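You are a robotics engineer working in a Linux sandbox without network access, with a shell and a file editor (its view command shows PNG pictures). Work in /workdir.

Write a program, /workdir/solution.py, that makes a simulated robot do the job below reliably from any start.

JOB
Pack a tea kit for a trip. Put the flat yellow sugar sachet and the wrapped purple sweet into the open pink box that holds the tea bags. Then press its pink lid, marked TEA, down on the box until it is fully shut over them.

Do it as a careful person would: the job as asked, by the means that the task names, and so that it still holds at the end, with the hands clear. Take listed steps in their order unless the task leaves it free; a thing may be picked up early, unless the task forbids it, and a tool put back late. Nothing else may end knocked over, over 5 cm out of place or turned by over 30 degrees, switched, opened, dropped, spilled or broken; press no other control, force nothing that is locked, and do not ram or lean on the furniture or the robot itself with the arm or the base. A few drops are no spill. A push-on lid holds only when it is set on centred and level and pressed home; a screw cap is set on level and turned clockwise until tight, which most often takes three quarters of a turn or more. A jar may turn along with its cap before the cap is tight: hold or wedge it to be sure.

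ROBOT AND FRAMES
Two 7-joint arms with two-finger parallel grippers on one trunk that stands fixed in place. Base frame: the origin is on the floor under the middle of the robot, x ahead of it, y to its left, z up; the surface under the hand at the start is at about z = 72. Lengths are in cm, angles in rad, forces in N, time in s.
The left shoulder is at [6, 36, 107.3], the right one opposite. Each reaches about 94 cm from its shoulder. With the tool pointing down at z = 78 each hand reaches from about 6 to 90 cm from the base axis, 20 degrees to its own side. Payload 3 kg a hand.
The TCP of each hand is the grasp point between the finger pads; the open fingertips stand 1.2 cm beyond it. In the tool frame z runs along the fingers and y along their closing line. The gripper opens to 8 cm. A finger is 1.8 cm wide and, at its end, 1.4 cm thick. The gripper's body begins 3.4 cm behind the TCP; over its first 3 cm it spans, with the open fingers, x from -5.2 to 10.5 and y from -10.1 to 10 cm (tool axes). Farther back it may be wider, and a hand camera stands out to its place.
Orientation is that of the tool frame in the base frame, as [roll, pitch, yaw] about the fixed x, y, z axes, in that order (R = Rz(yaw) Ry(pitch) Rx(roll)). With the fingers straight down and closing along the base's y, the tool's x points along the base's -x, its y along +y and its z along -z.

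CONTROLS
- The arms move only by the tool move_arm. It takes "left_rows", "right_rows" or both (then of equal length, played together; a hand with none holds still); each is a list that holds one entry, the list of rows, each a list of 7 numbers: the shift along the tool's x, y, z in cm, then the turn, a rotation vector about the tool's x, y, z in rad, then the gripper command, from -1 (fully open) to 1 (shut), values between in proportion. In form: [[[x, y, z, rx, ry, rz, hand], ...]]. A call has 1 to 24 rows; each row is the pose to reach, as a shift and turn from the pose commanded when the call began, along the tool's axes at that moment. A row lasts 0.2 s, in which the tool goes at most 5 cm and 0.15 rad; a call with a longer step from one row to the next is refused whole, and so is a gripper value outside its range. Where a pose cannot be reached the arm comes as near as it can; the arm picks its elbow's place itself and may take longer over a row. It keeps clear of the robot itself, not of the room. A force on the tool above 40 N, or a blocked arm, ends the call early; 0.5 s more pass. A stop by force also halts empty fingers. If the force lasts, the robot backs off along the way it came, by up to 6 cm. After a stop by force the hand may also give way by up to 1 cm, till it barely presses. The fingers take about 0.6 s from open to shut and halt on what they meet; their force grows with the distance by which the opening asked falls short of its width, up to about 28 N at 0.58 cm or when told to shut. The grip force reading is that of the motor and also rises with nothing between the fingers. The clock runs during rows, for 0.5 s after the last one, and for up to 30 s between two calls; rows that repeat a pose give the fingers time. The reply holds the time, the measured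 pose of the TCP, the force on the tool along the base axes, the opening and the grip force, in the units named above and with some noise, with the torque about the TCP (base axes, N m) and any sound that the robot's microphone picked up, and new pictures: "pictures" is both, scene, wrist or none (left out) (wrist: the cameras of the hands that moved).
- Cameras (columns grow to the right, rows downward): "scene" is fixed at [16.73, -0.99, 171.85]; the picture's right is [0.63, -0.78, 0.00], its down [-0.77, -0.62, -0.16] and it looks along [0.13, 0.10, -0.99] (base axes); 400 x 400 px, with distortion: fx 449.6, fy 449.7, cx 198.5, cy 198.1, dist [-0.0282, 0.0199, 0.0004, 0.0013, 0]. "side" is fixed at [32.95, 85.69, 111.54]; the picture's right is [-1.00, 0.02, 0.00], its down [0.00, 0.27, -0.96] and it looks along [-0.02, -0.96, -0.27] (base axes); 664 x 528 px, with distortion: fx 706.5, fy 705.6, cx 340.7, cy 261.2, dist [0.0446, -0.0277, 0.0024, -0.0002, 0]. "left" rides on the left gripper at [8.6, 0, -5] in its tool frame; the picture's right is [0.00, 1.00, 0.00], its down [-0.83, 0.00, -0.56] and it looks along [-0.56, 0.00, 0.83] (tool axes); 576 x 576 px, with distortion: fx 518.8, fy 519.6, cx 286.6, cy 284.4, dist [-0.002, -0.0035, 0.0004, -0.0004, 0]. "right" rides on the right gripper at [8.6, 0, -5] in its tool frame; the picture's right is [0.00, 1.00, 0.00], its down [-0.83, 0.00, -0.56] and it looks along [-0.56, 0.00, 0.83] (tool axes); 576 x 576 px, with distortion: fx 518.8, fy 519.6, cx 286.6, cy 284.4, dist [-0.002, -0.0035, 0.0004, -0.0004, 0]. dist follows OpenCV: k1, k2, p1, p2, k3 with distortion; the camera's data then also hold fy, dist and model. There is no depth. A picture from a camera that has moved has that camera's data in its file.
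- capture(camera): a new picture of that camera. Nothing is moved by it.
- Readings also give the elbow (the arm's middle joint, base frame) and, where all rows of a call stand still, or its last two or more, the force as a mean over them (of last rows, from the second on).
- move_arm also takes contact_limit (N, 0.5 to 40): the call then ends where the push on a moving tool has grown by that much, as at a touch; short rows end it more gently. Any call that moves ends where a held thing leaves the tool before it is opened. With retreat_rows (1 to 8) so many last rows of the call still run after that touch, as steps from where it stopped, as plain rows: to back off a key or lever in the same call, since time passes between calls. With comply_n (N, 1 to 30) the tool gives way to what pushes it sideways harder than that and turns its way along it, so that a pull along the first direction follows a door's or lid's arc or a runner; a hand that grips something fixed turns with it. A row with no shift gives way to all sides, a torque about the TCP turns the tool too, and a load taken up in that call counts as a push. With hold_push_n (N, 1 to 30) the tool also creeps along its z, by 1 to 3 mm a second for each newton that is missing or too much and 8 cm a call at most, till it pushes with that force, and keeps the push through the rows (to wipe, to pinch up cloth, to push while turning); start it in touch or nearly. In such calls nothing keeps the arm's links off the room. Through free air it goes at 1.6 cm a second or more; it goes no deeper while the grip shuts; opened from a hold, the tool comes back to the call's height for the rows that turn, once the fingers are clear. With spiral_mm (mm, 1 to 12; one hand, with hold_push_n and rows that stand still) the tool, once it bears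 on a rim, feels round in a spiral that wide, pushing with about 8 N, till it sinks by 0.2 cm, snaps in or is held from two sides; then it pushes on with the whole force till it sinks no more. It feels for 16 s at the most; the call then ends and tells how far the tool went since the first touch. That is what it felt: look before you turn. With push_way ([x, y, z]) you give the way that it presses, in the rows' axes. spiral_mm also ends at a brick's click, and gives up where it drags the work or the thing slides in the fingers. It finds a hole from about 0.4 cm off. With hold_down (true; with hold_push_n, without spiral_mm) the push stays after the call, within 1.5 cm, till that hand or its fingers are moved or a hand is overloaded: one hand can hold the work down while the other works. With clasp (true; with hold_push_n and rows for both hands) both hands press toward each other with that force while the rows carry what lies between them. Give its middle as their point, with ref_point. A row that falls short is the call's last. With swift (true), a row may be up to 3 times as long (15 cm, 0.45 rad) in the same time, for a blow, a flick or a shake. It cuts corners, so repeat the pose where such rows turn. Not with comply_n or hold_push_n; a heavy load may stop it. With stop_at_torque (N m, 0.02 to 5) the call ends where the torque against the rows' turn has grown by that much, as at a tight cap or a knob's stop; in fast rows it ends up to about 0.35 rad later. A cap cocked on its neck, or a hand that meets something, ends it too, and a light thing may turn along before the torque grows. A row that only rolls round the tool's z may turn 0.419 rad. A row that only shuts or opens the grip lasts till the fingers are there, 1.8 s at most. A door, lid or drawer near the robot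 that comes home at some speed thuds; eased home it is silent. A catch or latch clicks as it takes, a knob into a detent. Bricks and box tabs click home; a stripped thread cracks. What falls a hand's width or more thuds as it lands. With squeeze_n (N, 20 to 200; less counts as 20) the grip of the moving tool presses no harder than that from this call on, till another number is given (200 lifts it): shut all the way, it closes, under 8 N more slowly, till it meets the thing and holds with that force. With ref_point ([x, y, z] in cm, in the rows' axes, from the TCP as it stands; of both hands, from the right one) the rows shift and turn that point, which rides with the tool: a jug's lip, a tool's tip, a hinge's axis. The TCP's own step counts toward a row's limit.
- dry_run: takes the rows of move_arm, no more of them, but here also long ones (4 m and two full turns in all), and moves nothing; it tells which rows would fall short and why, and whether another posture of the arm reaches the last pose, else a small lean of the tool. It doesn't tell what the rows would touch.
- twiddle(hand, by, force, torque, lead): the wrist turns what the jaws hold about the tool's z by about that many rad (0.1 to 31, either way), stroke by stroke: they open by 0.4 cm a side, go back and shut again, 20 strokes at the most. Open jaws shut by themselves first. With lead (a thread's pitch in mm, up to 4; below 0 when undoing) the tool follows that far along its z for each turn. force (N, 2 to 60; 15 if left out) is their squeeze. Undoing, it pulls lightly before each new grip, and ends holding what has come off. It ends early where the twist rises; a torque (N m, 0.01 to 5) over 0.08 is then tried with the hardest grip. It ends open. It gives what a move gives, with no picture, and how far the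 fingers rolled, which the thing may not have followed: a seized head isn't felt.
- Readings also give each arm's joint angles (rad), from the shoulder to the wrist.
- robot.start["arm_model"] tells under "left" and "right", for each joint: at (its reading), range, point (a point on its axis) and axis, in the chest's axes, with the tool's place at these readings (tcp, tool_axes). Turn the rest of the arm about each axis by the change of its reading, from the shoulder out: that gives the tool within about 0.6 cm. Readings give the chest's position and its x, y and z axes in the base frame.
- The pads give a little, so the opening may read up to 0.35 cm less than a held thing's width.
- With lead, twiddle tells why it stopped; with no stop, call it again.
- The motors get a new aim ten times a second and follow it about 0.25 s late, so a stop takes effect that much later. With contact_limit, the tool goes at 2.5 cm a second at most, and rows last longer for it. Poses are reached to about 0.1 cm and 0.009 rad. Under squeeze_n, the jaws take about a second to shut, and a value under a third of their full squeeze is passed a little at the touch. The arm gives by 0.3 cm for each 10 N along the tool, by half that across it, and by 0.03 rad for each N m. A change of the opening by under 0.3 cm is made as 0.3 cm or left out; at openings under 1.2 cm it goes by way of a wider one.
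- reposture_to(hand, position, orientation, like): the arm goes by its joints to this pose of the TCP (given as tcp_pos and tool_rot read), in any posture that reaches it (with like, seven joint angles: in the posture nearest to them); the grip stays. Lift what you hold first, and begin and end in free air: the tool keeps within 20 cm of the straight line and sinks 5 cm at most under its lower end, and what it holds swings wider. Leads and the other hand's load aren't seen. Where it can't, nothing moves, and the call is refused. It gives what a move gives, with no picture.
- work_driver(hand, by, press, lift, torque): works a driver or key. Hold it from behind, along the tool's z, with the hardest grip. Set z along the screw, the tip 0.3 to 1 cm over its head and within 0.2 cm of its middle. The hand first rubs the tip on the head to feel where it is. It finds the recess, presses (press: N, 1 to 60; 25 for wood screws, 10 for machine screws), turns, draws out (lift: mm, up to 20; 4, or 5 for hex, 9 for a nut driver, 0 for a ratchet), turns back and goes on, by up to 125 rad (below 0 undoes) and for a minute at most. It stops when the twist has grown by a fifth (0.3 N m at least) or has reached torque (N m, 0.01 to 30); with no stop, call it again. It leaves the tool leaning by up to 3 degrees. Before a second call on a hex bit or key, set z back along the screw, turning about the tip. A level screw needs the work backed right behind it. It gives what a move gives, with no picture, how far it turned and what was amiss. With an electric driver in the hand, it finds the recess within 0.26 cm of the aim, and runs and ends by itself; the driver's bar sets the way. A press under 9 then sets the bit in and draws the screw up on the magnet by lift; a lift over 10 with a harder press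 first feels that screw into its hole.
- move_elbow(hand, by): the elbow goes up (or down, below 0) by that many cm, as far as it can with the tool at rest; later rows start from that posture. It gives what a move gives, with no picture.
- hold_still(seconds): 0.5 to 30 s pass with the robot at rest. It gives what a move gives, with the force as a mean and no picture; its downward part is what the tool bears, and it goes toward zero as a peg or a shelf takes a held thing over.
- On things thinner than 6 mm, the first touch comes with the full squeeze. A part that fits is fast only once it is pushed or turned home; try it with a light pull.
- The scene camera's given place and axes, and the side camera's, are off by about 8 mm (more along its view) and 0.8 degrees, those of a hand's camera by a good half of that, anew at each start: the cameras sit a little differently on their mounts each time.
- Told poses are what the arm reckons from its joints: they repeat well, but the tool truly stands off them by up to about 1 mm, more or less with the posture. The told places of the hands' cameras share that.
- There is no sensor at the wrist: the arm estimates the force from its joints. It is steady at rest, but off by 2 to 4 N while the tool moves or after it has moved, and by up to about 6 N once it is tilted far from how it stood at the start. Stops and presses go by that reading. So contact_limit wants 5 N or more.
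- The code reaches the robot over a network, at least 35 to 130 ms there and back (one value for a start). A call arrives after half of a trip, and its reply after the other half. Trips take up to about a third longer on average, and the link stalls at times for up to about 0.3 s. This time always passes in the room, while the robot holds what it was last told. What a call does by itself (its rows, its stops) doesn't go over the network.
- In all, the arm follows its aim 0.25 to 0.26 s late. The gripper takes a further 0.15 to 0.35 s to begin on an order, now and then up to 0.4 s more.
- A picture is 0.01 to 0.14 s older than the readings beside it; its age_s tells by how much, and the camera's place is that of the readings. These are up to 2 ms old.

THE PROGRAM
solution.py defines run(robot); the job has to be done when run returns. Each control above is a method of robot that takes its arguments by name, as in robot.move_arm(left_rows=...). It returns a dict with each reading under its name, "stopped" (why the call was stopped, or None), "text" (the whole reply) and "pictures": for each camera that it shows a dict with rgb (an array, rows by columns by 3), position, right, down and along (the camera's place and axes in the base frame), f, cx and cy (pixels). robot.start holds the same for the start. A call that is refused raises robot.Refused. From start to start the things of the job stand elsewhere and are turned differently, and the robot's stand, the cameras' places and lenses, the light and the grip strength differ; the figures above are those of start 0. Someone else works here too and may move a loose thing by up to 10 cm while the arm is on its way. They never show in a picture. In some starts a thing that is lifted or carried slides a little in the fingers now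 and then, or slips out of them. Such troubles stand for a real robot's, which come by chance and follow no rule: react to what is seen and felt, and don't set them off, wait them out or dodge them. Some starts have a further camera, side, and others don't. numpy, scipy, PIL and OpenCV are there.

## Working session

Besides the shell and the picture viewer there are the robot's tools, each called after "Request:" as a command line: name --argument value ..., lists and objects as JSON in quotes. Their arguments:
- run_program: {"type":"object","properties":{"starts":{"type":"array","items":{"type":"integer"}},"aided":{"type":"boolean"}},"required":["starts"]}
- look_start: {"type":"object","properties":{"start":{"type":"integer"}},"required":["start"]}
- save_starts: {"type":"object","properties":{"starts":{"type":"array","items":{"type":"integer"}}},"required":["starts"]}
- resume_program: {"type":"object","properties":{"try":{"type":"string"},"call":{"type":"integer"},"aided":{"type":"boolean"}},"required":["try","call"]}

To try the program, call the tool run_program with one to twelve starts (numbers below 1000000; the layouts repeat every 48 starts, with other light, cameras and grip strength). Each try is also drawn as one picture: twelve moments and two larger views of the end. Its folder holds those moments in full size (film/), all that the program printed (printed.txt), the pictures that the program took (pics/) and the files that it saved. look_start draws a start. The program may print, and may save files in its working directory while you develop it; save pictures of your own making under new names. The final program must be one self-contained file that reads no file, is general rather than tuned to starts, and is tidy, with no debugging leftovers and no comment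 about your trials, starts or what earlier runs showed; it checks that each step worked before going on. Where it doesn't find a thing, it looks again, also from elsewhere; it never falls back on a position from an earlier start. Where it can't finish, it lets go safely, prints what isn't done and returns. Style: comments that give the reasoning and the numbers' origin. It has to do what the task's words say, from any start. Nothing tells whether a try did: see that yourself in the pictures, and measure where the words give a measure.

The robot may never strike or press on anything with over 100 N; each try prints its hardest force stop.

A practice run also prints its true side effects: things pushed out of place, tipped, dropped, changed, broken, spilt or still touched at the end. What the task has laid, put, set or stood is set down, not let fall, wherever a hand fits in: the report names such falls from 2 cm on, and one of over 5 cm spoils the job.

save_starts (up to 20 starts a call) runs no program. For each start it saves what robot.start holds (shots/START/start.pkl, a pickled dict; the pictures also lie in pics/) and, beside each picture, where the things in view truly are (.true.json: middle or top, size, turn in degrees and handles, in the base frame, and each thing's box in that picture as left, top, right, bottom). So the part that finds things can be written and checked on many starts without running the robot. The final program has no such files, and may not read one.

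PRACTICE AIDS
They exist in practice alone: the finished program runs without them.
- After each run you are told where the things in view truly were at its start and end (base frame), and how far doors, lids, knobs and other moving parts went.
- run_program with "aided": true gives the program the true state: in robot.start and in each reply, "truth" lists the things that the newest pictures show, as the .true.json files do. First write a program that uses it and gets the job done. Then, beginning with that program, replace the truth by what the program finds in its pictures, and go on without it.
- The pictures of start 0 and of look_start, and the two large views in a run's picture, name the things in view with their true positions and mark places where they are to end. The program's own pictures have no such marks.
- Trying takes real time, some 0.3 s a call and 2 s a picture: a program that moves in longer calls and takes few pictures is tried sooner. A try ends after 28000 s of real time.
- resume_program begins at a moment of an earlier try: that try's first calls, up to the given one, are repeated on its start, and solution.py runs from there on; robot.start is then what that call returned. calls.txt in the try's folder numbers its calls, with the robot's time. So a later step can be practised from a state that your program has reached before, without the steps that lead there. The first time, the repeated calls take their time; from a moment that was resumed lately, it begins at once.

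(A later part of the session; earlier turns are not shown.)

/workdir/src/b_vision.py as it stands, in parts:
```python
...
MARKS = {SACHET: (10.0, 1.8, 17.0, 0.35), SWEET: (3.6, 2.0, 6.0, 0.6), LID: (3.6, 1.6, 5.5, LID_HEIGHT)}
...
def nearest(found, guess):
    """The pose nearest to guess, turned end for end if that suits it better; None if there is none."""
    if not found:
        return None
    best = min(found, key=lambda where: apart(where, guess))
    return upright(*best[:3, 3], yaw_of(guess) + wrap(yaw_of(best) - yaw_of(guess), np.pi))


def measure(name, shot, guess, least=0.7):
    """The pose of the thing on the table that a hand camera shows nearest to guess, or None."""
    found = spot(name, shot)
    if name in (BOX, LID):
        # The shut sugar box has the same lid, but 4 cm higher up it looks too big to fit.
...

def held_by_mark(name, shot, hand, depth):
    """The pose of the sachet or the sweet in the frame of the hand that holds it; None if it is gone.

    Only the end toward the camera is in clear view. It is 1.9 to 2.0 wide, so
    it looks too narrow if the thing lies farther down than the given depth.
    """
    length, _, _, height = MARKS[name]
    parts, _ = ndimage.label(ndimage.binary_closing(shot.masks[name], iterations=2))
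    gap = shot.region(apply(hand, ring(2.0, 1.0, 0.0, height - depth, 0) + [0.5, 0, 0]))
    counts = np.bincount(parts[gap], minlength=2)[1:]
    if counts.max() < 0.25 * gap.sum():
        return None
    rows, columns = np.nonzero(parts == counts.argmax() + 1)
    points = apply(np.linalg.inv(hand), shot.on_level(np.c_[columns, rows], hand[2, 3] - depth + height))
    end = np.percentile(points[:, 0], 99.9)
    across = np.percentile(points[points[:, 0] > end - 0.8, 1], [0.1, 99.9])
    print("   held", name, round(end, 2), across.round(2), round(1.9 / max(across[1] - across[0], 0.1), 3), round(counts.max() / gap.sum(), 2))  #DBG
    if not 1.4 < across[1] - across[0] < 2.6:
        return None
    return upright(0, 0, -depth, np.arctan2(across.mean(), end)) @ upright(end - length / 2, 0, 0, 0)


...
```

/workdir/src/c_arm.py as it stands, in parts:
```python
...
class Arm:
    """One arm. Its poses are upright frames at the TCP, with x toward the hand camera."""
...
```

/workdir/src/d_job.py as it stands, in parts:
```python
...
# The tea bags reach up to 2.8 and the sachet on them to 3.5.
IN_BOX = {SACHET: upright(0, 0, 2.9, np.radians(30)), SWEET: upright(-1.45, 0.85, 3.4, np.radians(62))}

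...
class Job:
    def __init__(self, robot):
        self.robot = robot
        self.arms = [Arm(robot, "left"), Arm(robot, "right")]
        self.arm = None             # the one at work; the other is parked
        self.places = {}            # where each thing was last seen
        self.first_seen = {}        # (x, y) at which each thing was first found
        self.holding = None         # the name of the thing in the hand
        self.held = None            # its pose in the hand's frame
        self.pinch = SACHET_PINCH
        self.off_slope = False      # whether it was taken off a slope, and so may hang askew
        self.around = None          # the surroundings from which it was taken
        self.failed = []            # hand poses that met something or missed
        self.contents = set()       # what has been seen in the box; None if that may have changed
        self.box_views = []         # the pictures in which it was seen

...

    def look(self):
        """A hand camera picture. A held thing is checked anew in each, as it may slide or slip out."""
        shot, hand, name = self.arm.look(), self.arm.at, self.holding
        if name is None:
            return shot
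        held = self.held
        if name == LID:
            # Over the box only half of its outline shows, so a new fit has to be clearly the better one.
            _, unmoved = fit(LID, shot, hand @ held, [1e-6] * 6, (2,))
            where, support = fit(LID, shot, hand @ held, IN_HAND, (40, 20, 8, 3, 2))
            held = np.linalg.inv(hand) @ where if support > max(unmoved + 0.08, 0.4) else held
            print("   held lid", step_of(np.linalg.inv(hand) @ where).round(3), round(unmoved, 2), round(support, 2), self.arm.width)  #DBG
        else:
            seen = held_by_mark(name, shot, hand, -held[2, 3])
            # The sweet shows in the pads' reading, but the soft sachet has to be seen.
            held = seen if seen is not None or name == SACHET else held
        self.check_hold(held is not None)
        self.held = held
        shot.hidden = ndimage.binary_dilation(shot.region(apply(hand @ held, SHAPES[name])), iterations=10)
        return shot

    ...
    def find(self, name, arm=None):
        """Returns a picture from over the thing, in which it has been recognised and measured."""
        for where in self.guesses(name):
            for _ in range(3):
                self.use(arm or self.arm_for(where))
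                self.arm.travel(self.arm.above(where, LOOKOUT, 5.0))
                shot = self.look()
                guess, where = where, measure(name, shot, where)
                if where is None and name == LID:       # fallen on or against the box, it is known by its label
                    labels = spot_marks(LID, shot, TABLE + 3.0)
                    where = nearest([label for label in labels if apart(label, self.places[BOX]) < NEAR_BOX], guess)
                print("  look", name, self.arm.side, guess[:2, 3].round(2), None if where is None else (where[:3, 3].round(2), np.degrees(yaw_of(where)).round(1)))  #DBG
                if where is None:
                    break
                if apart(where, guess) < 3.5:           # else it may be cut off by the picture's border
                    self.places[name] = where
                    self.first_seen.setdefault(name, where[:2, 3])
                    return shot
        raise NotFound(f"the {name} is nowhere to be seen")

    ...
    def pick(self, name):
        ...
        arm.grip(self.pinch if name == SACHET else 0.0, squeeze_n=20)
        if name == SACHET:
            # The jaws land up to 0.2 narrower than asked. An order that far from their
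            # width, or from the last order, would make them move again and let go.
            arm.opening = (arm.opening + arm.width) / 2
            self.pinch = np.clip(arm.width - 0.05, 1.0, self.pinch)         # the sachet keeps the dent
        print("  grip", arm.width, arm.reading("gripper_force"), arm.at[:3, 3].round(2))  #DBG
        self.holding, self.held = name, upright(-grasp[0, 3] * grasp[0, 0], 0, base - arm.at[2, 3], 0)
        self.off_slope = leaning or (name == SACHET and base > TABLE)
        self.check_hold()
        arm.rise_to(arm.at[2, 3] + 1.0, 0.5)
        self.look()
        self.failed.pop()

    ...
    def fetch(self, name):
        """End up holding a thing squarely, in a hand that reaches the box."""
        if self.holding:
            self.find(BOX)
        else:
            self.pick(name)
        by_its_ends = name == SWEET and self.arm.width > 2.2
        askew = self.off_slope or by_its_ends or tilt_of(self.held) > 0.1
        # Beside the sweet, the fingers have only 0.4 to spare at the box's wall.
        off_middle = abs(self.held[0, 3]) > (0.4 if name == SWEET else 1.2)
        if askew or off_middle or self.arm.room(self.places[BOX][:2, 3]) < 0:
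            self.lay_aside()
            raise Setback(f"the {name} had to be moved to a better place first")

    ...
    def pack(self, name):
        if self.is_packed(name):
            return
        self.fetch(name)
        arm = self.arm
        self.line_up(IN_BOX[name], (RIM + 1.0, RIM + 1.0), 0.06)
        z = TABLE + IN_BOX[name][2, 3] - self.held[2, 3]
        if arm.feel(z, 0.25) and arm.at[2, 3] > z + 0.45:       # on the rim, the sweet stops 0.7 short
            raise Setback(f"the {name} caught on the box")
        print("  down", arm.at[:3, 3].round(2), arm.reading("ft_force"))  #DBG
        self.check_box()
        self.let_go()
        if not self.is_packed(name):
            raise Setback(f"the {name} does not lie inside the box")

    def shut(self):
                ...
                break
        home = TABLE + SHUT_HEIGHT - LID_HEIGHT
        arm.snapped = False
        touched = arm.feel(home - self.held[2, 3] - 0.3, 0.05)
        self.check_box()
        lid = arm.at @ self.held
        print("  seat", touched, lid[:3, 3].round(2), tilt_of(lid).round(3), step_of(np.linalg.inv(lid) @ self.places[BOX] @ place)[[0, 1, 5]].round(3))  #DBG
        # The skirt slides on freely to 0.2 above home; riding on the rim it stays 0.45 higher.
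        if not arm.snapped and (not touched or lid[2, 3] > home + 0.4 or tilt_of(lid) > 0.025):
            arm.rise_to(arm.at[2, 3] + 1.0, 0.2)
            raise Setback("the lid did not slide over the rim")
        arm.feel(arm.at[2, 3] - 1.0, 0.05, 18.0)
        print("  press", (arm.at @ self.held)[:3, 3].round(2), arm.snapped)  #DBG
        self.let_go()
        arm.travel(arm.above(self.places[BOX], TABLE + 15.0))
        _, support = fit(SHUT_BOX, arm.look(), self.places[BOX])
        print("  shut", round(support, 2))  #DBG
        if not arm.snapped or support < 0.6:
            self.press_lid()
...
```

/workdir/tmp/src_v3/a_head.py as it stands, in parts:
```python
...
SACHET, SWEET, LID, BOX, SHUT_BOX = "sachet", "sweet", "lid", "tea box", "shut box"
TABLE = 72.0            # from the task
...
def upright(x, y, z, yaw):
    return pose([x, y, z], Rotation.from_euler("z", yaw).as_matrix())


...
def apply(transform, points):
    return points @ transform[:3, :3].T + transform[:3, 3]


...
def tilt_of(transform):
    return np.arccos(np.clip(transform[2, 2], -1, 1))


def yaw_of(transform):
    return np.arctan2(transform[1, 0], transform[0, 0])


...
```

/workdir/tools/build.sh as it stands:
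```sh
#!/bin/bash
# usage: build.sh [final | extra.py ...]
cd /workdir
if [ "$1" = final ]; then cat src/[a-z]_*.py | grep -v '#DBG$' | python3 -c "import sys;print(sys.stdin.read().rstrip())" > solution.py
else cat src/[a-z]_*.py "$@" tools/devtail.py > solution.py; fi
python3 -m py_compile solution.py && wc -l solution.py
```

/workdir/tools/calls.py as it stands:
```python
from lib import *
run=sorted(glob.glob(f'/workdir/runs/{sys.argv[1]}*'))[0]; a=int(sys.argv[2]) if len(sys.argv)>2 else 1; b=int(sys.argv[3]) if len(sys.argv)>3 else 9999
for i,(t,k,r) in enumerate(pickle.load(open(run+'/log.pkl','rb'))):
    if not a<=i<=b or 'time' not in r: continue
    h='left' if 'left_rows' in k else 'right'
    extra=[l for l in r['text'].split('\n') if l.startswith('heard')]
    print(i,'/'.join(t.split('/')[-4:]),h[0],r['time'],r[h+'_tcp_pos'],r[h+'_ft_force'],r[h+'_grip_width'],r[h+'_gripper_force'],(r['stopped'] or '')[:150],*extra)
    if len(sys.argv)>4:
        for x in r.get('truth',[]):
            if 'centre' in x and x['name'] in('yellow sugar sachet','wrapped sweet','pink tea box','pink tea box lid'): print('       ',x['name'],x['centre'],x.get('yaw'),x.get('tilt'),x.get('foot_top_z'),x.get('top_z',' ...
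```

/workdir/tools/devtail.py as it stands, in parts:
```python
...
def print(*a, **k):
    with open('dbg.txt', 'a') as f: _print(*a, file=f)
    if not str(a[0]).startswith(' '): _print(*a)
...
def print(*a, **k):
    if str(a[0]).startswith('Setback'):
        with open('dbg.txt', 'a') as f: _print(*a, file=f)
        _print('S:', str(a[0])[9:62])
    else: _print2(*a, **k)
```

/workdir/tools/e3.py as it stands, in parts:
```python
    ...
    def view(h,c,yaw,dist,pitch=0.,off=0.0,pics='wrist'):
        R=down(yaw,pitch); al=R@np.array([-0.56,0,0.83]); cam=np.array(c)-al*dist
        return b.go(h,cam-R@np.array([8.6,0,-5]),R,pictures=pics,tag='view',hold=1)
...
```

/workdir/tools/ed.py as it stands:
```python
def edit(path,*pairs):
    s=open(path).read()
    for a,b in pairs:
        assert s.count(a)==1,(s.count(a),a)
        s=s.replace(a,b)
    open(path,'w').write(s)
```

```bash
cd /workdir; cp -r src tmp/src_v4; python3 - <<'EOF'
import sys; sys.path.insert(0,'tools')
from ed import edit
edit('src/b_vision.py',
('''def held_by_mark(name, shot, hand, depth):
    """The pose of the sachet or the sweet in the frame of the hand that holds it; None if it is gone.

    Only the end toward the camera is in clear view. It is 1.9 to 2.0 wide, so
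    it looks too narrow if the thing lies farther down than the given depth.
    """
    length, _, _, height = MARKS[name]
''','''def held_by_mark(name, shot, hand, before, just_lifted):
    """The pose of the sachet or the sweet in the frame of the hand that holds it; None if it is gone.

    Only the end toward the camera is in clear view. It is 1.9 to 2.0 wide, so
    it looks too narrow if the thing lies much farther down than it did before.
    """
    length, _, _, height = MARKS[name]
    depth = -before[2, 3]
'''),
('''        return None
    return upright(0, 0, -depth, np.arctan2(across.mean(), end)) @ upright(end - length / 2, 0, 0, 0)
''','''        return None
    tip = np.array([end, across.mean(), height - depth])
    if name == SWEET and not just_lifted:
        # Sliding down looks just like sliding toward the camera, but only the former has weight behind it.
        camera = apply(np.linalg.inv(hand), shot.camera[:3, 3])
        tip = camera + (tip - camera) * (before[0, 3] + length / 2 - camera[0]) / (end - camera[0])
        print("   tip", tip.round(2))  #DBG
    return upright(0, 0, tip[2] - height, np.arctan2(tip[1], tip[0])) @ upright(tip[0] - length / 2, 0, 0, 0)
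'''))
edit('src/d_job.py',
('''    def look(self):
        """A hand camera picture. A held''','''    def look(self, just_lifted=False):
        """A hand camera picture. A held'''),
("seen = held_by_mark(name, shot, hand, -held[2, 3])","seen = held_by_mark(name, shot, hand, held, just_lifted)"),
('''        self.look()
        self.failed.pop()
''','''        self.look(just_lifted=True)
        self.failed.pop()
'''),
('''        self.around = None  ''','''        self.snags = 0              # how often it has caught on the box since it was taken
        self.around = None  '''),
('''        self.off_slope = leaning or (name == SACHET and base > TABLE)
''','''        self.off_slope, self.snags = leaning or (name == SACHET and base > TABLE), 0
'''),
("        if askew or off_middle or self.arm.room","        if askew or off_middle or self.snags >= 2 or self.arm.room"),
('''stops 0.7 short
''','''stops 0.7 short
            self.snags += 1
'''),
('''tilt_of(lid) > 0.025):
''','''tilt_of(lid) > 0.025):
            self.snags += 1
'''),
("upright(-1.45, 0.85, 3.4,","upright(-1.45, 0.75, 3.4,"),
)
EOF
cat > tools/x5.py <<'EOF'

# belief perturbation: acts as if things had been moved
_rng=np.random.default_rng(5); _done=set()
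def _shift(T):
    t=_rng.uniform(-np.pi,np.pi); r=_rng.uniform(2,10)
    return upright(T[0,3]+r*np.cos(t),T[1,3]+r*np.sin(t),T[2,3],yaw_of(T)+_rng.uniform(-.5,.5))
_survey,_line=Job.survey,Job.line_up
def survey(s,name):
    global _rng
    if not _done: _rng=np.random.default_rng(int(s.robot.start['left_tcp_pos'][0]*100))
    _survey(s,name)
    if name not in _done:
        _done.add(name); o=s.places[name]; s.places[name]=_shift(o); print('shift',name,(s.places[name]-o)[:2,3].round(1))
def line_up(s,*a):
    if ('b',s.holding) not in _done:
        _done.add(('b',s.holding)); o=s.places[BOX]; s.places[BOX]=_shift(o); print('shift box',(s.places[BOX]-o)[:2,3].round(1))
    return _line(s,*a)
Job.survey,Job.line_up=survey,line_up
Arm.snapped=property(lambda s:False,lambda s,v:None)
EOF
tools/build.sh tools/x5.py
```

```text
1252 solution.py
```

Request:
run_program --starts '[24,66,2,3,5,11]' --aided true

```text
start 24: the program ran to its end; ended at 435 s after 235 calls; force stops 0; side effects: none; picture: runs/024_start24/film.png
truly, at the start (base frame, cm): yellow sugar sachet middle [40.0, -15.0, 72.3]; pink tea box top [30.7, 5.0, 72.3], turned 122.0 degrees; wrapped sweet middle [50.6, -16.7, 72.5], turned 57.0 degrees; pink tea box middle [30.7, 5.0, 74.3], turned 122.0 degrees; gold-banded cup middle [54.2, 22.8, 75.5], turned 165.0 degrees; lid middle [70.0, -36.0, 93.0], turned -90.0 degrees; pink tea box lid middle [39.0, 24.0, 72.5], turned -90.0 degrees; gold-banded cup middle [56.6, 12.6, 75.5], turned 175.0 degrees; pink sugar box lid middle [61.5, -10.0, 76.5], turned 28.0 degrees; pink sugar box middle [61.5, -10.0, 74.3], turned 28.0 degrees; water bottle middle [70.0, -36.0, 82.6], turned -90.0 degrees; tea bag middle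 [30.7, 5.0, 74.4]; sponge middle [57.0, -33.0, 73.6]; small paper scrap middle [70.4, 37.7, 72.1], its own corners [[69.9, 38.8, 72.1], [69.9, 36.6, 72.1], [70.9, 36.6, 72.1], [70.9, 38.8, 72.0]], 100% lying open; kettle base contact middle [81.5, -13.0, 74.6], slid to -0.0 (shut 0.0, open 0.4); black napkin holder middle [72.5, 6.5, 75.7], turned -140.0 degrees
truly, at the end (base frame, cm): yellow sugar sachet middle [30.6, 5.0, 75.2]; pink tea box top [30.6, 4.9, 72.3], turned 122.0 degrees; wrapped sweet middle [31.5, 1.2, 73.4], turned 32.0 degrees; pink tea box middle [30.6, 4.9, 74.3], turned 122.0 degrees; teaspoon middle [60.0, -51.0, 72.7], turned 3.0 degrees; teaspoon middle [59.0, -46.0, 72.7], turned -1.0 degrees; lid middle [70.0, -36.0, 93.0], turned -90.0 degrees; sponge middle [57.0, -33.0, 73.6]; water bottle middle [70.0, -36.0, 82.6], turned -90.0 degrees; clear zip bag middle [68.1, 80.5, 72.9]
truly, parts that move: kettle base contact slides from 0 (shut) to 4 (open) mm: -0 at the start, -0 to -0 on the way, -0 at the end
shift sachet [ 1.9 -4.1]
S: the sachet is no longer where it was.
shift box [-3.2 -4.4]
S: the box is no longer where it was.
shift sweet [-7.4 -0.2]
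S: the sweet is no longer where it was.
shift box [1.2 9.9]
S: the box is no longer where it was.
S: the left arm was stopped: stopped in row 7 (left hand
shift lid [ 5.9 -0.8]
S: the lid is no longer where it was.
shift box [-2.  -0.4]
Done: the sachet and the sweet are in the tea box and its lid is shut.

start 66: the program ran to its end; ended at 529 s after 263 calls; force stops 0; side effects: none; picture: runs/024_start66/film.png
truly, at the start (base frame, cm): yellow sugar sachet middle [40.0, -5.0, 72.3]; pink tea box top [32.9, 13.6, 72.3], turned -169.0 degrees; wrapped sweet middle [50.9, 14.7, 72.5], turned 138.0 degrees; pink tea box middle [32.9, 13.6, 74.3], turned -169.0 degrees; pink sugar box lid middle [61.5, 0.0, 76.5], turned 28.0 degrees; pink sugar box middle [61.5, 0.0, 74.3], turned 28.0 degrees; pink tea box lid middle [39.0, 34.0, 72.5], turned -90.0 degrees; gold-banded cup middle [54.2, 32.9, 75.5], turned 165.0 degrees; sponge middle [57.0, -23.0, 73.6]; tea bag middle [32.9, 13.6, 74.4]; water bottle middle [70.0, -26.0, 82.6], turned -90.0 degrees; gold-banded cup middle [56.6, 22.6, 75.5], turned 175.0 degrees; black napkin holder middle [72.5, 16.5, 75.7], turned -140.0 degrees; kettle base contact middle [81.5, -3.0, 74.6], slid to -0.0 (shut 0.0, open 0.4); black kettle base middle [81.5, -3.0, 73.2], turned -90.0 degrees; small paper scrap middle [70.4, 47.7, 72.1], its own corners [[69.9, 48.8, 72.1], [69.9, 46.6, 72.1], [70.9, 46.6, 72.1], [70.9, 48.8, 72.0]], 100% lying open
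truly, at the end (base frame, cm): yellow sugar sachet middle [32.8, 13.6, 75.2]; pink tea box top [32.9, 13.6, 72.3], turned -169.0 degrees; wrapped sweet middle [30.7, 14.4, 75.3], turned 74.0 degrees; pink tea box middle [32.9, 13.6, 74.3], turned -169.0 degrees; gold-banded cup middle [54.2, 32.9, 75.5], turned 165.0 degrees; teaspoon middle [60.0, -41.0, 72.7], turned 3.0 degrees; pink tea box lid middle [38.2, 29.2, 72.5], turned -90.0 degrees; teaspoon middle [59.0, -36.0, 72.7], turned -1.0 degrees
truly, parts that move: kettle base contact slides from 0 (shut) to 4 (open) mm: -0 at the start, -0 to -0 on the way, -0 at the end
shift sachet [4.7 1.9]
S: the sachet is no longer where it was.
shift box [-0.1 -3.6]
S: the box is no longer where it was.
shift sweet [-0.8  3.1]
S: the sweet is no longer where it was.
S: the sweet had to be moved to a better place first.
shift box [ 3.  -5.8]
S: the box is no longer where it was.
shift lid [0.7 1.9]
S: the lid is no longer where it was.
shift box [3.4 3.3]
S: the box is no longer where it was.
S: the tea box is nowhere to be seen.
S: the tea box is nowhere to be seen.
Not done: the sachet and the sweet are packed, but the box is not shut.

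start 2: the program ran to its end; ended at 154 s after 87 calls; force stops 0; side effects: none; picture: runs/024_start2/film.png
truly, at the start (base frame, cm): yellow sugar sachet middle [40.0, -10.0, 72.3]; pink tea box top [41.4, 9.0, 72.3], turned -66.0 degrees; wrapped sweet middle [35.4, -21.9, 72.5], turned -34.0 degrees; pink tea box middle [41.4, 9.0, 74.3], turned -66.0 degrees; lid middle [70.0, -31.0, 93.0], turned -90.0 degrees; water bottle middle [70.0, -31.0, 82.6], turned -90.0 degrees; sponge middle [57.0, -28.0, 73.6]; pink sugar box lid middle [61.5, -5.0, 76.5], turned 28.0 degrees; gold-banded cup middle [54.2, 27.8, 75.5], turned 165.0 degrees; teaspoon middle [59.0, -41.0, 72.7], turned -1.0 degrees; pink sugar box middle [61.5, -5.0, 74.3], turned 28.0 degrees; gold-banded cup middle [56.6, 17.6, 75.5], turned 175.0 degrees; black kettle base cord middle [82.4, -29.6, 72.9]; teaspoon middle [60.0, -46.0, 72.7], turned 3.0 degrees; pink tea box lid middle [39.0, 29.0, 72.5], turned -90.0 degrees; kettle base contact middle [81.5, -8.0, 74.6], slid to -0.0 (shut 0.0, open 0.4)
truly, at the end (base frame, cm): yellow sugar sachet middle [40.8, -9.3, 72.3]; pink tea box top [41.4, 9.0, 72.3], turned -66.0 degrees; wrapped sweet middle [35.4, -21.9, 72.5], turned -34.0 degrees; pink tea box middle [41.4, 9.0, 74.3], turned -66.0 degrees; teaspoon middle [60.0, -46.0, 72.7], turned 3.0 degrees; teaspoon middle [59.0, -41.0, 72.7], turned -1.0 degrees; pink tea box lid middle [39.0, 29.0, 72.5], turned -90.0 degrees; gold-banded cup middle [54.2, 27.8, 75.5], turned 165.0 degrees
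truly, parts that move: kettle base contact slides from 0 (shut) to 4 (open) mm: -0 at the start, -0 to -0 on the way, -0 at the end; socket switch turns from 0 (shut) to 14 (open) degrees: 0 at the start, 0 to 0 on the way, 0 at the end
shift sachet [-9.6 -2.4]
S: the sachet is no longer where it was.
shift box [-3.4 -6. ]
S: the box is no longer where it was.
S: the tea box is nowhere to be seen.
S: the tea box is nowhere to be seen.
Not done: the sachet and the sweet are not packed and the box is not shut.

start 3: the program ran to its end; ended at 369 s after 208 calls; force stops 0; side effects: none; picture: runs/024_start3/film.png
truly, at the start (base frame, cm): yellow sugar sachet middle [45.0, -15.0, 72.3]; pink tea box top [42.0, 12.4, 72.3], turned 91.0 degrees; wrapped sweet middle [30.5, 1.4, 72.5], turned -33.0 degrees; pink tea box middle [42.0, 12.4, 74.3], turned 91.0 degrees; tea bag middle [42.0, 12.4, 74.4]; gold-banded cup middle [59.2, 22.9, 75.5], turned 165.0 degrees; tea bag middle [42.0, 12.4, 73.6]; tea bag middle [42.0, 12.4, 72.8]; pink sugar box lid middle [66.5, -10.0, 76.5], turned 28.0 degrees; pink tea box lid middle [44.0, 24.0, 72.5], turned -90.0 degrees; small paper scrap middle [75.4, 37.7, 72.1], its own corners [[74.9, 38.8, 72.1], [74.9, 36.6, 72.1], [75.9, 36.6, 72.1], [75.9, 38.8, 72.0]], 100% lying open; pink sugar box middle [66.5, -10.0, 74.3], turned 28.0 degrees; gold-banded cup middle [61.6, 12.6, 75.5], turned 175.0 degrees
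truly, at the end (base frame, cm): yellow sugar sachet middle [42.0, 12.4, 75.1]; pink tea box top [42.0, 12.5, 72.3], turned 91.0 degrees; wrapped sweet middle [41.0, 10.3, 75.2], turned -27.0 degrees; pink tea box middle [42.0, 12.5, 74.3], turned 91.0 degrees; teaspoon middle [65.0, -51.0, 72.7], turned 3.0 degrees; teaspoon middle [64.0, -46.0, 72.7], turned -1.0 degrees; sponge middle [62.0, -33.0, 73.6]
truly, parts that move: kettle base contact slides from 0 (shut) to 4 (open) mm: -0 at the start, -0 to -0 on the way, -0 at the end
shift sachet [-3.3  5.7]
S: the sachet is no longer where it was.
shift box [ 2.3 -4.9]
S: the box is no longer where it was.
shift sweet [ 2.5 -1. ]
S: the sweet is no longer where it was.
shift box [-5.6 -4.3]
S: the box is no longer where it was.
shift lid [-5.9  4.8]
S: the lid is no longer where it was.
shift box [5.  4.5]
S: the box is no longer where it was.
S: the tea box is nowhere to be seen.
S: the tea box is nowhere to be seen.
Not done: the sachet and the sweet are packed, but the box is not shut.

start 5: the program ran to its end; ended at 399 s after 207 calls; force stops 0; side effects: none; picture: runs/024_start5/film.png
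truly, at the start (base frame, cm): yellow sugar sachet middle [45.0, -15.0, 72.3]; pink tea box top [40.7, 4.2, 72.3], turned -12.0 degrees; wrapped sweet middle [31.0, 7.2, 72.5], turned -134.0 degrees; pink tea box middle [40.7, 4.2, 74.3], turned -12.0 degrees; pink sugar box lid middle [66.5, -10.0, 76.5], turned 28.0 degrees; pink sugar box middle [66.5, -10.0, 74.3], turned 28.0 degrees; pink tea box lid middle [44.0, 24.0, 72.5], turned -90.0 degrees; gold-banded cup middle [59.2, 22.9, 75.5], turned 165.0 degrees; water bottle middle [75.0, -36.0, 82.6], turned -90.0 degrees; sponge middle [62.0, -33.0, 73.6]; gold-banded cup middle [61.6, 12.6, 75.5], turned 175.0 degrees; kettle base contact middle [86.5, -13.0, 74.6], slid to -0.0 (shut 0.0, open 0.4); tea bag middle [40.7, 4.2, 74.4]; black napkin holder middle [77.5, 6.5, 75.7], turned -140.0 degrees; tea bag middle [40.7, 4.2, 73.6]; black kettle base middle [86.5, -13.0, 73.2], turned -90.0 degrees
truly, at the end (base frame, cm): yellow sugar sachet middle [40.7, 4.1, 75.1]; pink tea box top [40.7, 4.2, 72.3], turned -12.0 degrees; wrapped sweet middle [42.1, 2.7, 75.4], turned -138.0 degrees; pink tea box middle [40.7, 4.2, 74.3], turned -12.0 degrees; teaspoon middle [65.0, -51.0, 72.7], turned 3.0 degrees; teaspoon middle [64.0, -46.0, 72.7], turned -1.0 degrees; lid middle [75.0, -36.0, 93.0], turned -90.0 degrees; sponge middle [62.0, -33.0, 73.6]
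truly, parts that move: kettle base contact slides from 0 (shut) to 4 (open) mm: -0 at the start, -0 to -0 on the way, -0 at the end
shift sachet [ 5.6 -1.8]
S: the sachet is no longer where it was.
shift box [-3.1  1.7]
S: the box is no longer where it was.
shift sweet [-2.2 -3.5]
S: the sweet is no longer where it was.
shift box [-0.6 -9.7]
S: the box is no longer where it was.
shift lid [1.4 1.6]
S: the lid is no longer where it was.
shift box [ 2.  -9.6]
S: the box is no longer where it was.
S: the tea box is nowhere to be seen.
S: the tea box is nowhere to be seen.
Not done: the sachet and the sweet are packed, but the box is not shut.

start 11: the program ran to its end; ended at 421 s after 218 calls; force stops 0; side effects: none; picture: runs/024_start11/film.png
truly, at the start (base frame, cm): yellow sugar sachet middle [45.0, -10.0, 72.3]; pink tea box top [50.3, 2.3, 72.3], turned -22.0 degrees; wrapped sweet middle [40.8, 17.7, 72.5], turned -24.0 degrees; pink tea box middle [50.3, 2.3, 74.3], turned -22.0 degrees; pink sugar box lid middle [66.5, -5.0, 76.5], turned 28.0 degrees; gold-banded cup middle [59.2, 27.9, 75.5], turned 165.0 degrees; water bottle middle [75.0, -31.0, 82.6], turned -90.0 degrees; pink sugar box middle [66.5, -5.0, 74.3], turned 28.0 degrees; pink tea box lid middle [44.0, 29.0, 72.5], turned -90.0 degrees; gold-banded cup middle [61.6, 17.6, 75.5], turned 175.0 degrees; kettle base contact middle [86.5, -8.0, 74.6], slid to -0.0 (shut 0.0, open 0.4); sponge middle [62.0, -28.0, 73.6]; black kettle base middle [86.5, -8.0, 73.2], turned -90.0 degrees; tea bag middle [50.3, 2.3, 74.4]; tea bag middle [50.3, 2.3, 73.6]; tea bag middle [50.3, 2.3, 72.8]
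truly, at the end (base frame, cm): yellow sugar sachet middle [50.3, 2.2, 75.1]; pink tea box top [50.3, 2.3, 72.3], turned -22.0 degrees; wrapped sweet middle [51.5, 0.6, 75.3], turned -138.0 degrees; pink tea box middle [50.3, 2.3, 74.3], turned -22.0 degrees; teaspoon middle [65.0, -46.0, 72.7], turned 3.0 degrees; pink tea box lid middle [42.3, 28.8, 72.5], turned -90.0 degrees
truly, parts that move: kettle base contact slides from 0 (shut) to 4 (open) mm: -0 at the start, -0 to -0 on the way, -0 at the end
shift sachet [-7.7  6.3]
S: the sachet is no longer where it was.
shift box [0.9 3.2]
S: the box is no longer where it was.
shift sweet [3.  2.7]
S: the sweet is no longer where it was.
shift box [ 4.7 -4.1]
S: the box is no longer where it was.
shift lid [ 7.8 -0.7]
S: the lid had to be pushed free first.
shift box [-3.6 -1.5]
S: the box is no longer where it was.
S: the tea box is nowhere to be seen.
S: the tea box is nowhere to be seen.
Not done: the sachet and the sweet are packed, but the box is not shut.
```

```bash
cd /workdir/tools; cat show.py; sed -n '/shift box/,$p' ../runs/024_start2/dbg.txt | head -40; tail -45 ../runs/024_start3/dbg.txt; python3 calls.py 024_start2 40 60; python3 calls.py 024_start3 165 190
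```

```text
from lib import *
run=sys.argv[1]; a=int(sys.argv[2]) if len(sys.argv)>2 else 0; b=int(sys.argv[3]) if len(sys.argv)>3 else None
w=int(sys.argv[4]) if len(sys.argv)>4 else 300
ims=[];labs=[]
for i,(t,r) in enumerate(log(run)):
    if i<max(a,1) or (b and i>b): continue
    for c,p in (r.get('pictures') or {}).items():
        ims.append(cv2.resize(p['rgb'][...,::-1],(w,w),interpolation=cv2.INTER_AREA)); labs.append(f"{i} {t.split('/')[-3] if t.count('/')>1 else t} {c[0]} {r[c+'_tcp_pos'][2] if c in('left','right') else ''}")
cv2.imwrite('/workdir/tmp/a.png',mont(ims,max(1,1800//w),None,labs))
shift box [-3.4 -6. ]
  carry 3.0
   held sachet 5.17 [-0.68  1.22] 0.999 0.97
   box [ 1.484  0.66  -0.     0.     0.    -0.053] 0.13
Setback: the box is no longer where it was.
   held sachet 5.17 [-0.68  1.22] 0.998 0.97
   held sachet 5.17 [-0.73  1.15] 1.01 0.98
  look tea box left [38.01  2.98] None
   held sachet 5.17 [-0.72  1.15] 1.015 0.96
  look tea box left [30.95 -0.79] None
   held sachet 5.15 [-0.73  1.15] 1.007 0.97
  look tea box left [45.07  6.74] None
   held sachet 5.13 [-0.71  1.16] 1.017 0.96
  look tea box left [34.25 10.03] None
   held sachet 5.15 [-0.73  1.16] 1.003 0.96
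  look tea box left [41.78 -4.08] None
Setback: the tea box is nowhere to be seen.
   held sachet 5.15 [-0.73  1.16] 1.005 0.96
   held sachet 5.13 [-0.73  1.16] 1.007 0.98
  look tea box left [38.01  2.98] None
   held sachet 5.15 [-0.73  1.15] 1.008 0.95
  look tea box left [30.95 -0.79] None
   held sachet 5.14 [-0.73  1.15] 1.008 0.97
  look tea box left [45.07  6.74] None
   held sachet 5.12 [-0.73  1.16] 1.008 0.96
  look tea box left [34.25 10.03] None
   held sachet 5.13 [-0.75  1.16] 0.997 0.97
  look tea box left [41.78 -4.08] None
Setback: the tea box is nowhere to be seen.
   held sachet 5.13 [-0.75  1.16] 0.997 0.96
Not done: the sachet and the sweet are not packed and the box is not shut.
  aside [40.8 -9.2] 2.49
  carry 4.7
   held sachet 5.07 [-0.96  0.89] 1.03 0.97
  grasp [0. 0.] 0.4
  again lid [-7.039 -2.998 -0.498]
Setback: the lid is no longer where it was.
  look lid left [44.14 23.88] (array([44.05, 23.88, 72.  ]), 89.9)
  survey lid (array([44.05, 23.88, 72.  ]), 89.9) 4
  box beside [ 0.03  0.03  0.02  0.    0.   -0.  ] 1.0
  grasp [0. 0.] 0.39
  again lid [ 0.041 -0.023  0.   ]
  again lid [ 0.013 -0.001  0.001]
  grip 7.35 19.4 [44.12 23.99 73.31]
   held lid [-0.035 -0.007 -1.291  0.003 -0.011 -0.006] 0.34 0.94 7.35
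shift box [5.  4.5]
  carry 9.7
   held lid [-0.042 -0.01  -1.293  0.004 -0.01  -0.006] 0.9 0.91 7.35
   box [ 0.  0.  0.  0.  0. -0.] 0.0
Setback: the box is no longer where it was.
   held lid [-0.041 -0.01  -1.294  0.004 -0.01  -0.006] 0.9 0.92 7.35
   held lid [-0.042 -0.005 -1.29   0.002 -0.01  -0.005] 0.81 0.8 7.35
  look tea box left [47.03 17.01] None
   held lid [-0.035 -0.007 -1.29   0.003 -0.012 -0.005] 0.83 0.81 7.35
  look tea box left [39.13 18.23] None
   held lid [-0.055 -0.01  -1.29   0.005 -0.005 -0.007] 0.75 0.75 7.35
  look tea box left [54.94 15.79] None
   held lid [-0.04   0.001 -1.286 -0.002 -0.01  -0.003] 0.87 0.86 7.35
  look tea box left [48.25 24.91] None
   held lid [-0.041 -0.009 -1.293  0.004 -0.01  -0.006] 0.88 0.88 7.35
  look tea box left [45.81  9.1 ] None
Setback: the tea box is nowhere to be seen.
   held lid [-0.042 -0.009 -1.293  0.004 -0.01  -0.006] 0.87 0.87 7.35
   held lid [-0.039 -0.004 -1.289  0.001 -0.01  -0.005] 0.8 0.8 7.35
  look tea box left [47.03 17.01] None
   held lid [-0.03  -0.006 -1.29   0.003 -0.012 -0.004] 0.81 0.81 7.35
  look tea box left [39.13 18.23] None
   held lid [-0.055 -0.011 -1.29   0.006 -0.005 -0.007] 0.74 0.74 7.35
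  look tea box left [54.94 15.79] None
   held lid [-0.037 -0.001 -1.286 -0.001 -0.01  -0.004] 0.87 0.85 7.35
  look tea box left [48.25 24.91] None
   held lid [-0.039 -0.009 -1.292  0.004 -0.011 -0.006] 0.87 0.88 7.35
  look tea box left [45.81  9.1 ] None
Setback: the tea box is nowhere to be seen.
   held lid [-0.037 -0.008 -1.292  0.004 -0.011 -0.006] 0.88 0.88 7.35
Not done: the sachet and the sweet are packed, but the box is not shut.
  aside [36.9 23.9] -0.05
  carry 10.7
   held lid [-0.038 -0.006 -1.297  0.004 -0.012 -0.006] 0.91 0.89 7.35
40 views_round/look/move/follow l 78.7 [37.4, -11.53, 95.0] [1.1, -1.2, 2.7] 2.79 0.1 
41 fetch/pick/travel/follow l 84.3 [39.73, -10.16, 83.01] [-0.2, 1.4, -0.1] 2.79 0.1 
42 fetch/pick/travel/follow l 85.4 [40.03, -9.97, 81.97] [-1.0, -0.9, 1.9] 2.79 0.1 
43 look/look/move/follow l 86.1 [40.03, -9.97, 81.97] [-1.1, -1.0, 1.0] 2.79 0.0 
44 fetch/pick/move/follow l 88.2 [39.94, -10.07, 78.29] [0.1, -1.7, -0.2] 2.79 0.0 
45 look/look/move/follow l 88.9 [39.95, -10.05, 78.28] [0.5, -2.0, 0.0] 2.79 0.0 
46 fetch/pick/move/follow l 91.3 [39.98, -10.07, 75.0] [1.4, -1.3, 1.3] 2.79 0.0 
47 fetch/pick/feel/follow l 93.7 [39.93, -10.11, 73.45] [0.5, -0.6, 0.7] 2.79 0.0 
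48 pick/grip/move/follow l 94.8 [39.93, -10.09, 73.45] [-0.1, 0.1, 0.4] 1.33 1.2 
49 pick/rise_to/move/follow l 95.8 [40.01, -10.05, 74.44] [-1.0, 0.6, -0.5] 1.33 0.8 
50 look/look/move/follow l 96.5 [39.99, -10.06, 74.43] [-1.2, 0.5, -0.3] 1.33 1.9 
51 carry_to/travel/move/follow l 97.7 [39.9, -10.08, 81.39] [0.8, -1.0, -1.3] 1.33 0.9 
52 line_up/carry_to/travel/follow l 101.7 [38.25, 2.87, 81.51] [0.1, -1.1, 0.2] 1.33 1.5 
53 look/look/move/follow l 102.4 [38.26, 2.86, 81.51] [0.1, -1.3, 0.1] 1.33 0.8 
54 look/look/move/follow l 103.2 [38.26, 2.86, 81.51] [0.1, -1.1, 0.0] 1.33 1.6 
55 withdraw/rise_to/move/follow l 104.0 [38.28, 2.84, 81.98] [0.3, -1.6, 0.9] 1.33 1.5 
56 find/travel/move/follow l 105.0 [38.27, 2.89, 86.02] [0.2, -1.9, 0.5] 1.33 1.2 
57 fetch/find/travel/follow l 106.5 [35.59, 7.42, 95.06] [0.4, -2.6, 0.1] 1.33 1.5 
58 look/look/move/follow l 107.3 [35.63, 7.41, 95.03] [0.8, -1.7, 0.7] 1.33 1.4 
59 fetch/find/travel/follow l 108.5 [28.65, 3.63, 95.0] [1.2, -0.9, -0.4] 1.33 1.4 
60 look/look/move/follow l 109.3 [28.64, 3.59, 95.03] [1.5, -0.4, 0.4] 1.33 1.3 
165 fetch/pick/move/follow l 308.4 [44.01, 23.88, 78.28] [-1.3, -1.6, 0.5] 7.97 0.0 
166 look/look/move/follow l 309.2 [43.99, 23.92, 78.3] [-1.3, -1.5, 0.3] 7.97 0.1 
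167 fetch/pick/move/follow l 311.8 [44.09, 23.84, 74.97] [-1.1, -1.5, -0.7] 7.97 0.0 
168 pick/settle/move/follow l 312.6 [44.08, 23.98, 75.1] [-1.1, -1.3, -1.2] 7.97 0.1 
169 fetch/pick/feel/follow l 315.0 [44.12, 23.99, 73.32] [-1.0, -0.5, 0.0] 7.97 0.1 
170 pick/grip/move/follow l 316.4 [44.12, 23.99, 73.31] [-1.0, -0.5, 0.0] 7.35 19.4 
171 pick/rise_to/move/follow l 317.4 [44.11, 23.98, 74.36] [-0.3, -0.6, -0.6] 7.35 19.7 
172 look/look/move/follow l 318.1 [44.09, 23.97, 74.33] [-0.3, -0.7, -0.6] 7.35 19.5 
173 carry_to/travel/move/follow l 319.2 [44.07, 23.98, 78.91] [-0.5, -1.5, -0.7] 7.35 19.8 
174 line_up/carry_to/travel/follow l 320.2 [47.12, 17.04, 78.98] [-1.3, 0.6, 0.9] 7.35 19.7 
175 look/look/move/follow l 320.9 [47.07, 17.05, 78.99] [-1.6, 0.3, 0.7] 7.35 19.7 
176 look/look/move/follow l 321.8 [47.07, 17.05, 78.99] [-1.6, 0.4, 0.7] 7.35 20.0 
177 withdraw/rise_to/move/follow l 323.3 [47.08, 17.03, 82.04] [-1.1, -1.0, -1.4] 7.35 20.1 
178 find/travel/move/follow l 324.2 [47.07, 17.01, 85.95] [-0.6, -0.7, -0.5] 7.35 19.7 
179 fetch/find/travel/follow l 325.4 [47.78, 21.95, 94.99] [-0.7, -1.3, -0.9] 7.35 20.3 
180 look/look/move/follow l 326.2 [47.77, 21.96, 95.0] [-0.9, -1.2, -0.6] 7.35 20.0 
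181 fetch/find/travel/follow l 327.5 [39.87, 23.17, 95.01] [0.1, -0.6, -0.7] 7.35 20.3 
182 look/look/move/follow l 328.3 [39.91, 23.16, 95.01] [0.0, -0.7, -0.7] 7.35 19.6 
183 fetch/find/travel/follow l 329.9 [55.73, 20.71, 94.91] [-1.8, 0.5, 0.7] 7.35 19.9 
184 look/look/move/follow l 330.7 [55.67, 20.69, 94.91] [-1.6, 0.4, 0.5] 7.35 19.2 
185 fetch/find/travel/follow l 332.0 [48.95, 29.84, 94.98] [0.1, -0.5, -0.5] 7.35 19.9 
186 look/look/move/follow l 332.8 [48.99, 29.87, 95.01] [-0.5, -0.2, -0.5] 7.35 19.4 
187 fetch/find/travel/follow l 334.5 [46.56, 13.98, 94.98] [-0.5, -0.6, 0.2] 7.35 20.6 
188 look/look/move/follow l 335.3 [46.56, 14.01, 94.99] [-0.4, -0.4, 0.0] 7.35 19.6 
189 look/look/move/follow l 336.2 [46.56, 14.01, 94.99] [-0.4, -0.4, 0.0] 7.35 19.9 
190 fetch/find/travel/follow l 337.5 [47.83, 21.98, 94.98] [0.2, -1.2, -0.1] 7.35 19.1 
```

```bash
cd /workdir/tools; python3 show.py 024_start2 53 66 300; cp ../tmp/a.png ../tmp/b.png; python3 show.py 024_start3 175 188 300; python3 -c "
import cv2,numpy as np
a=cv2.imread('/workdir/tmp/a.png');b=cv2.imread('/workdir/tmp/b.png');cv2.imwrite('/workdir/tmp/c.png',np.vstack([b,a]))"
```

```text
(no output)
```

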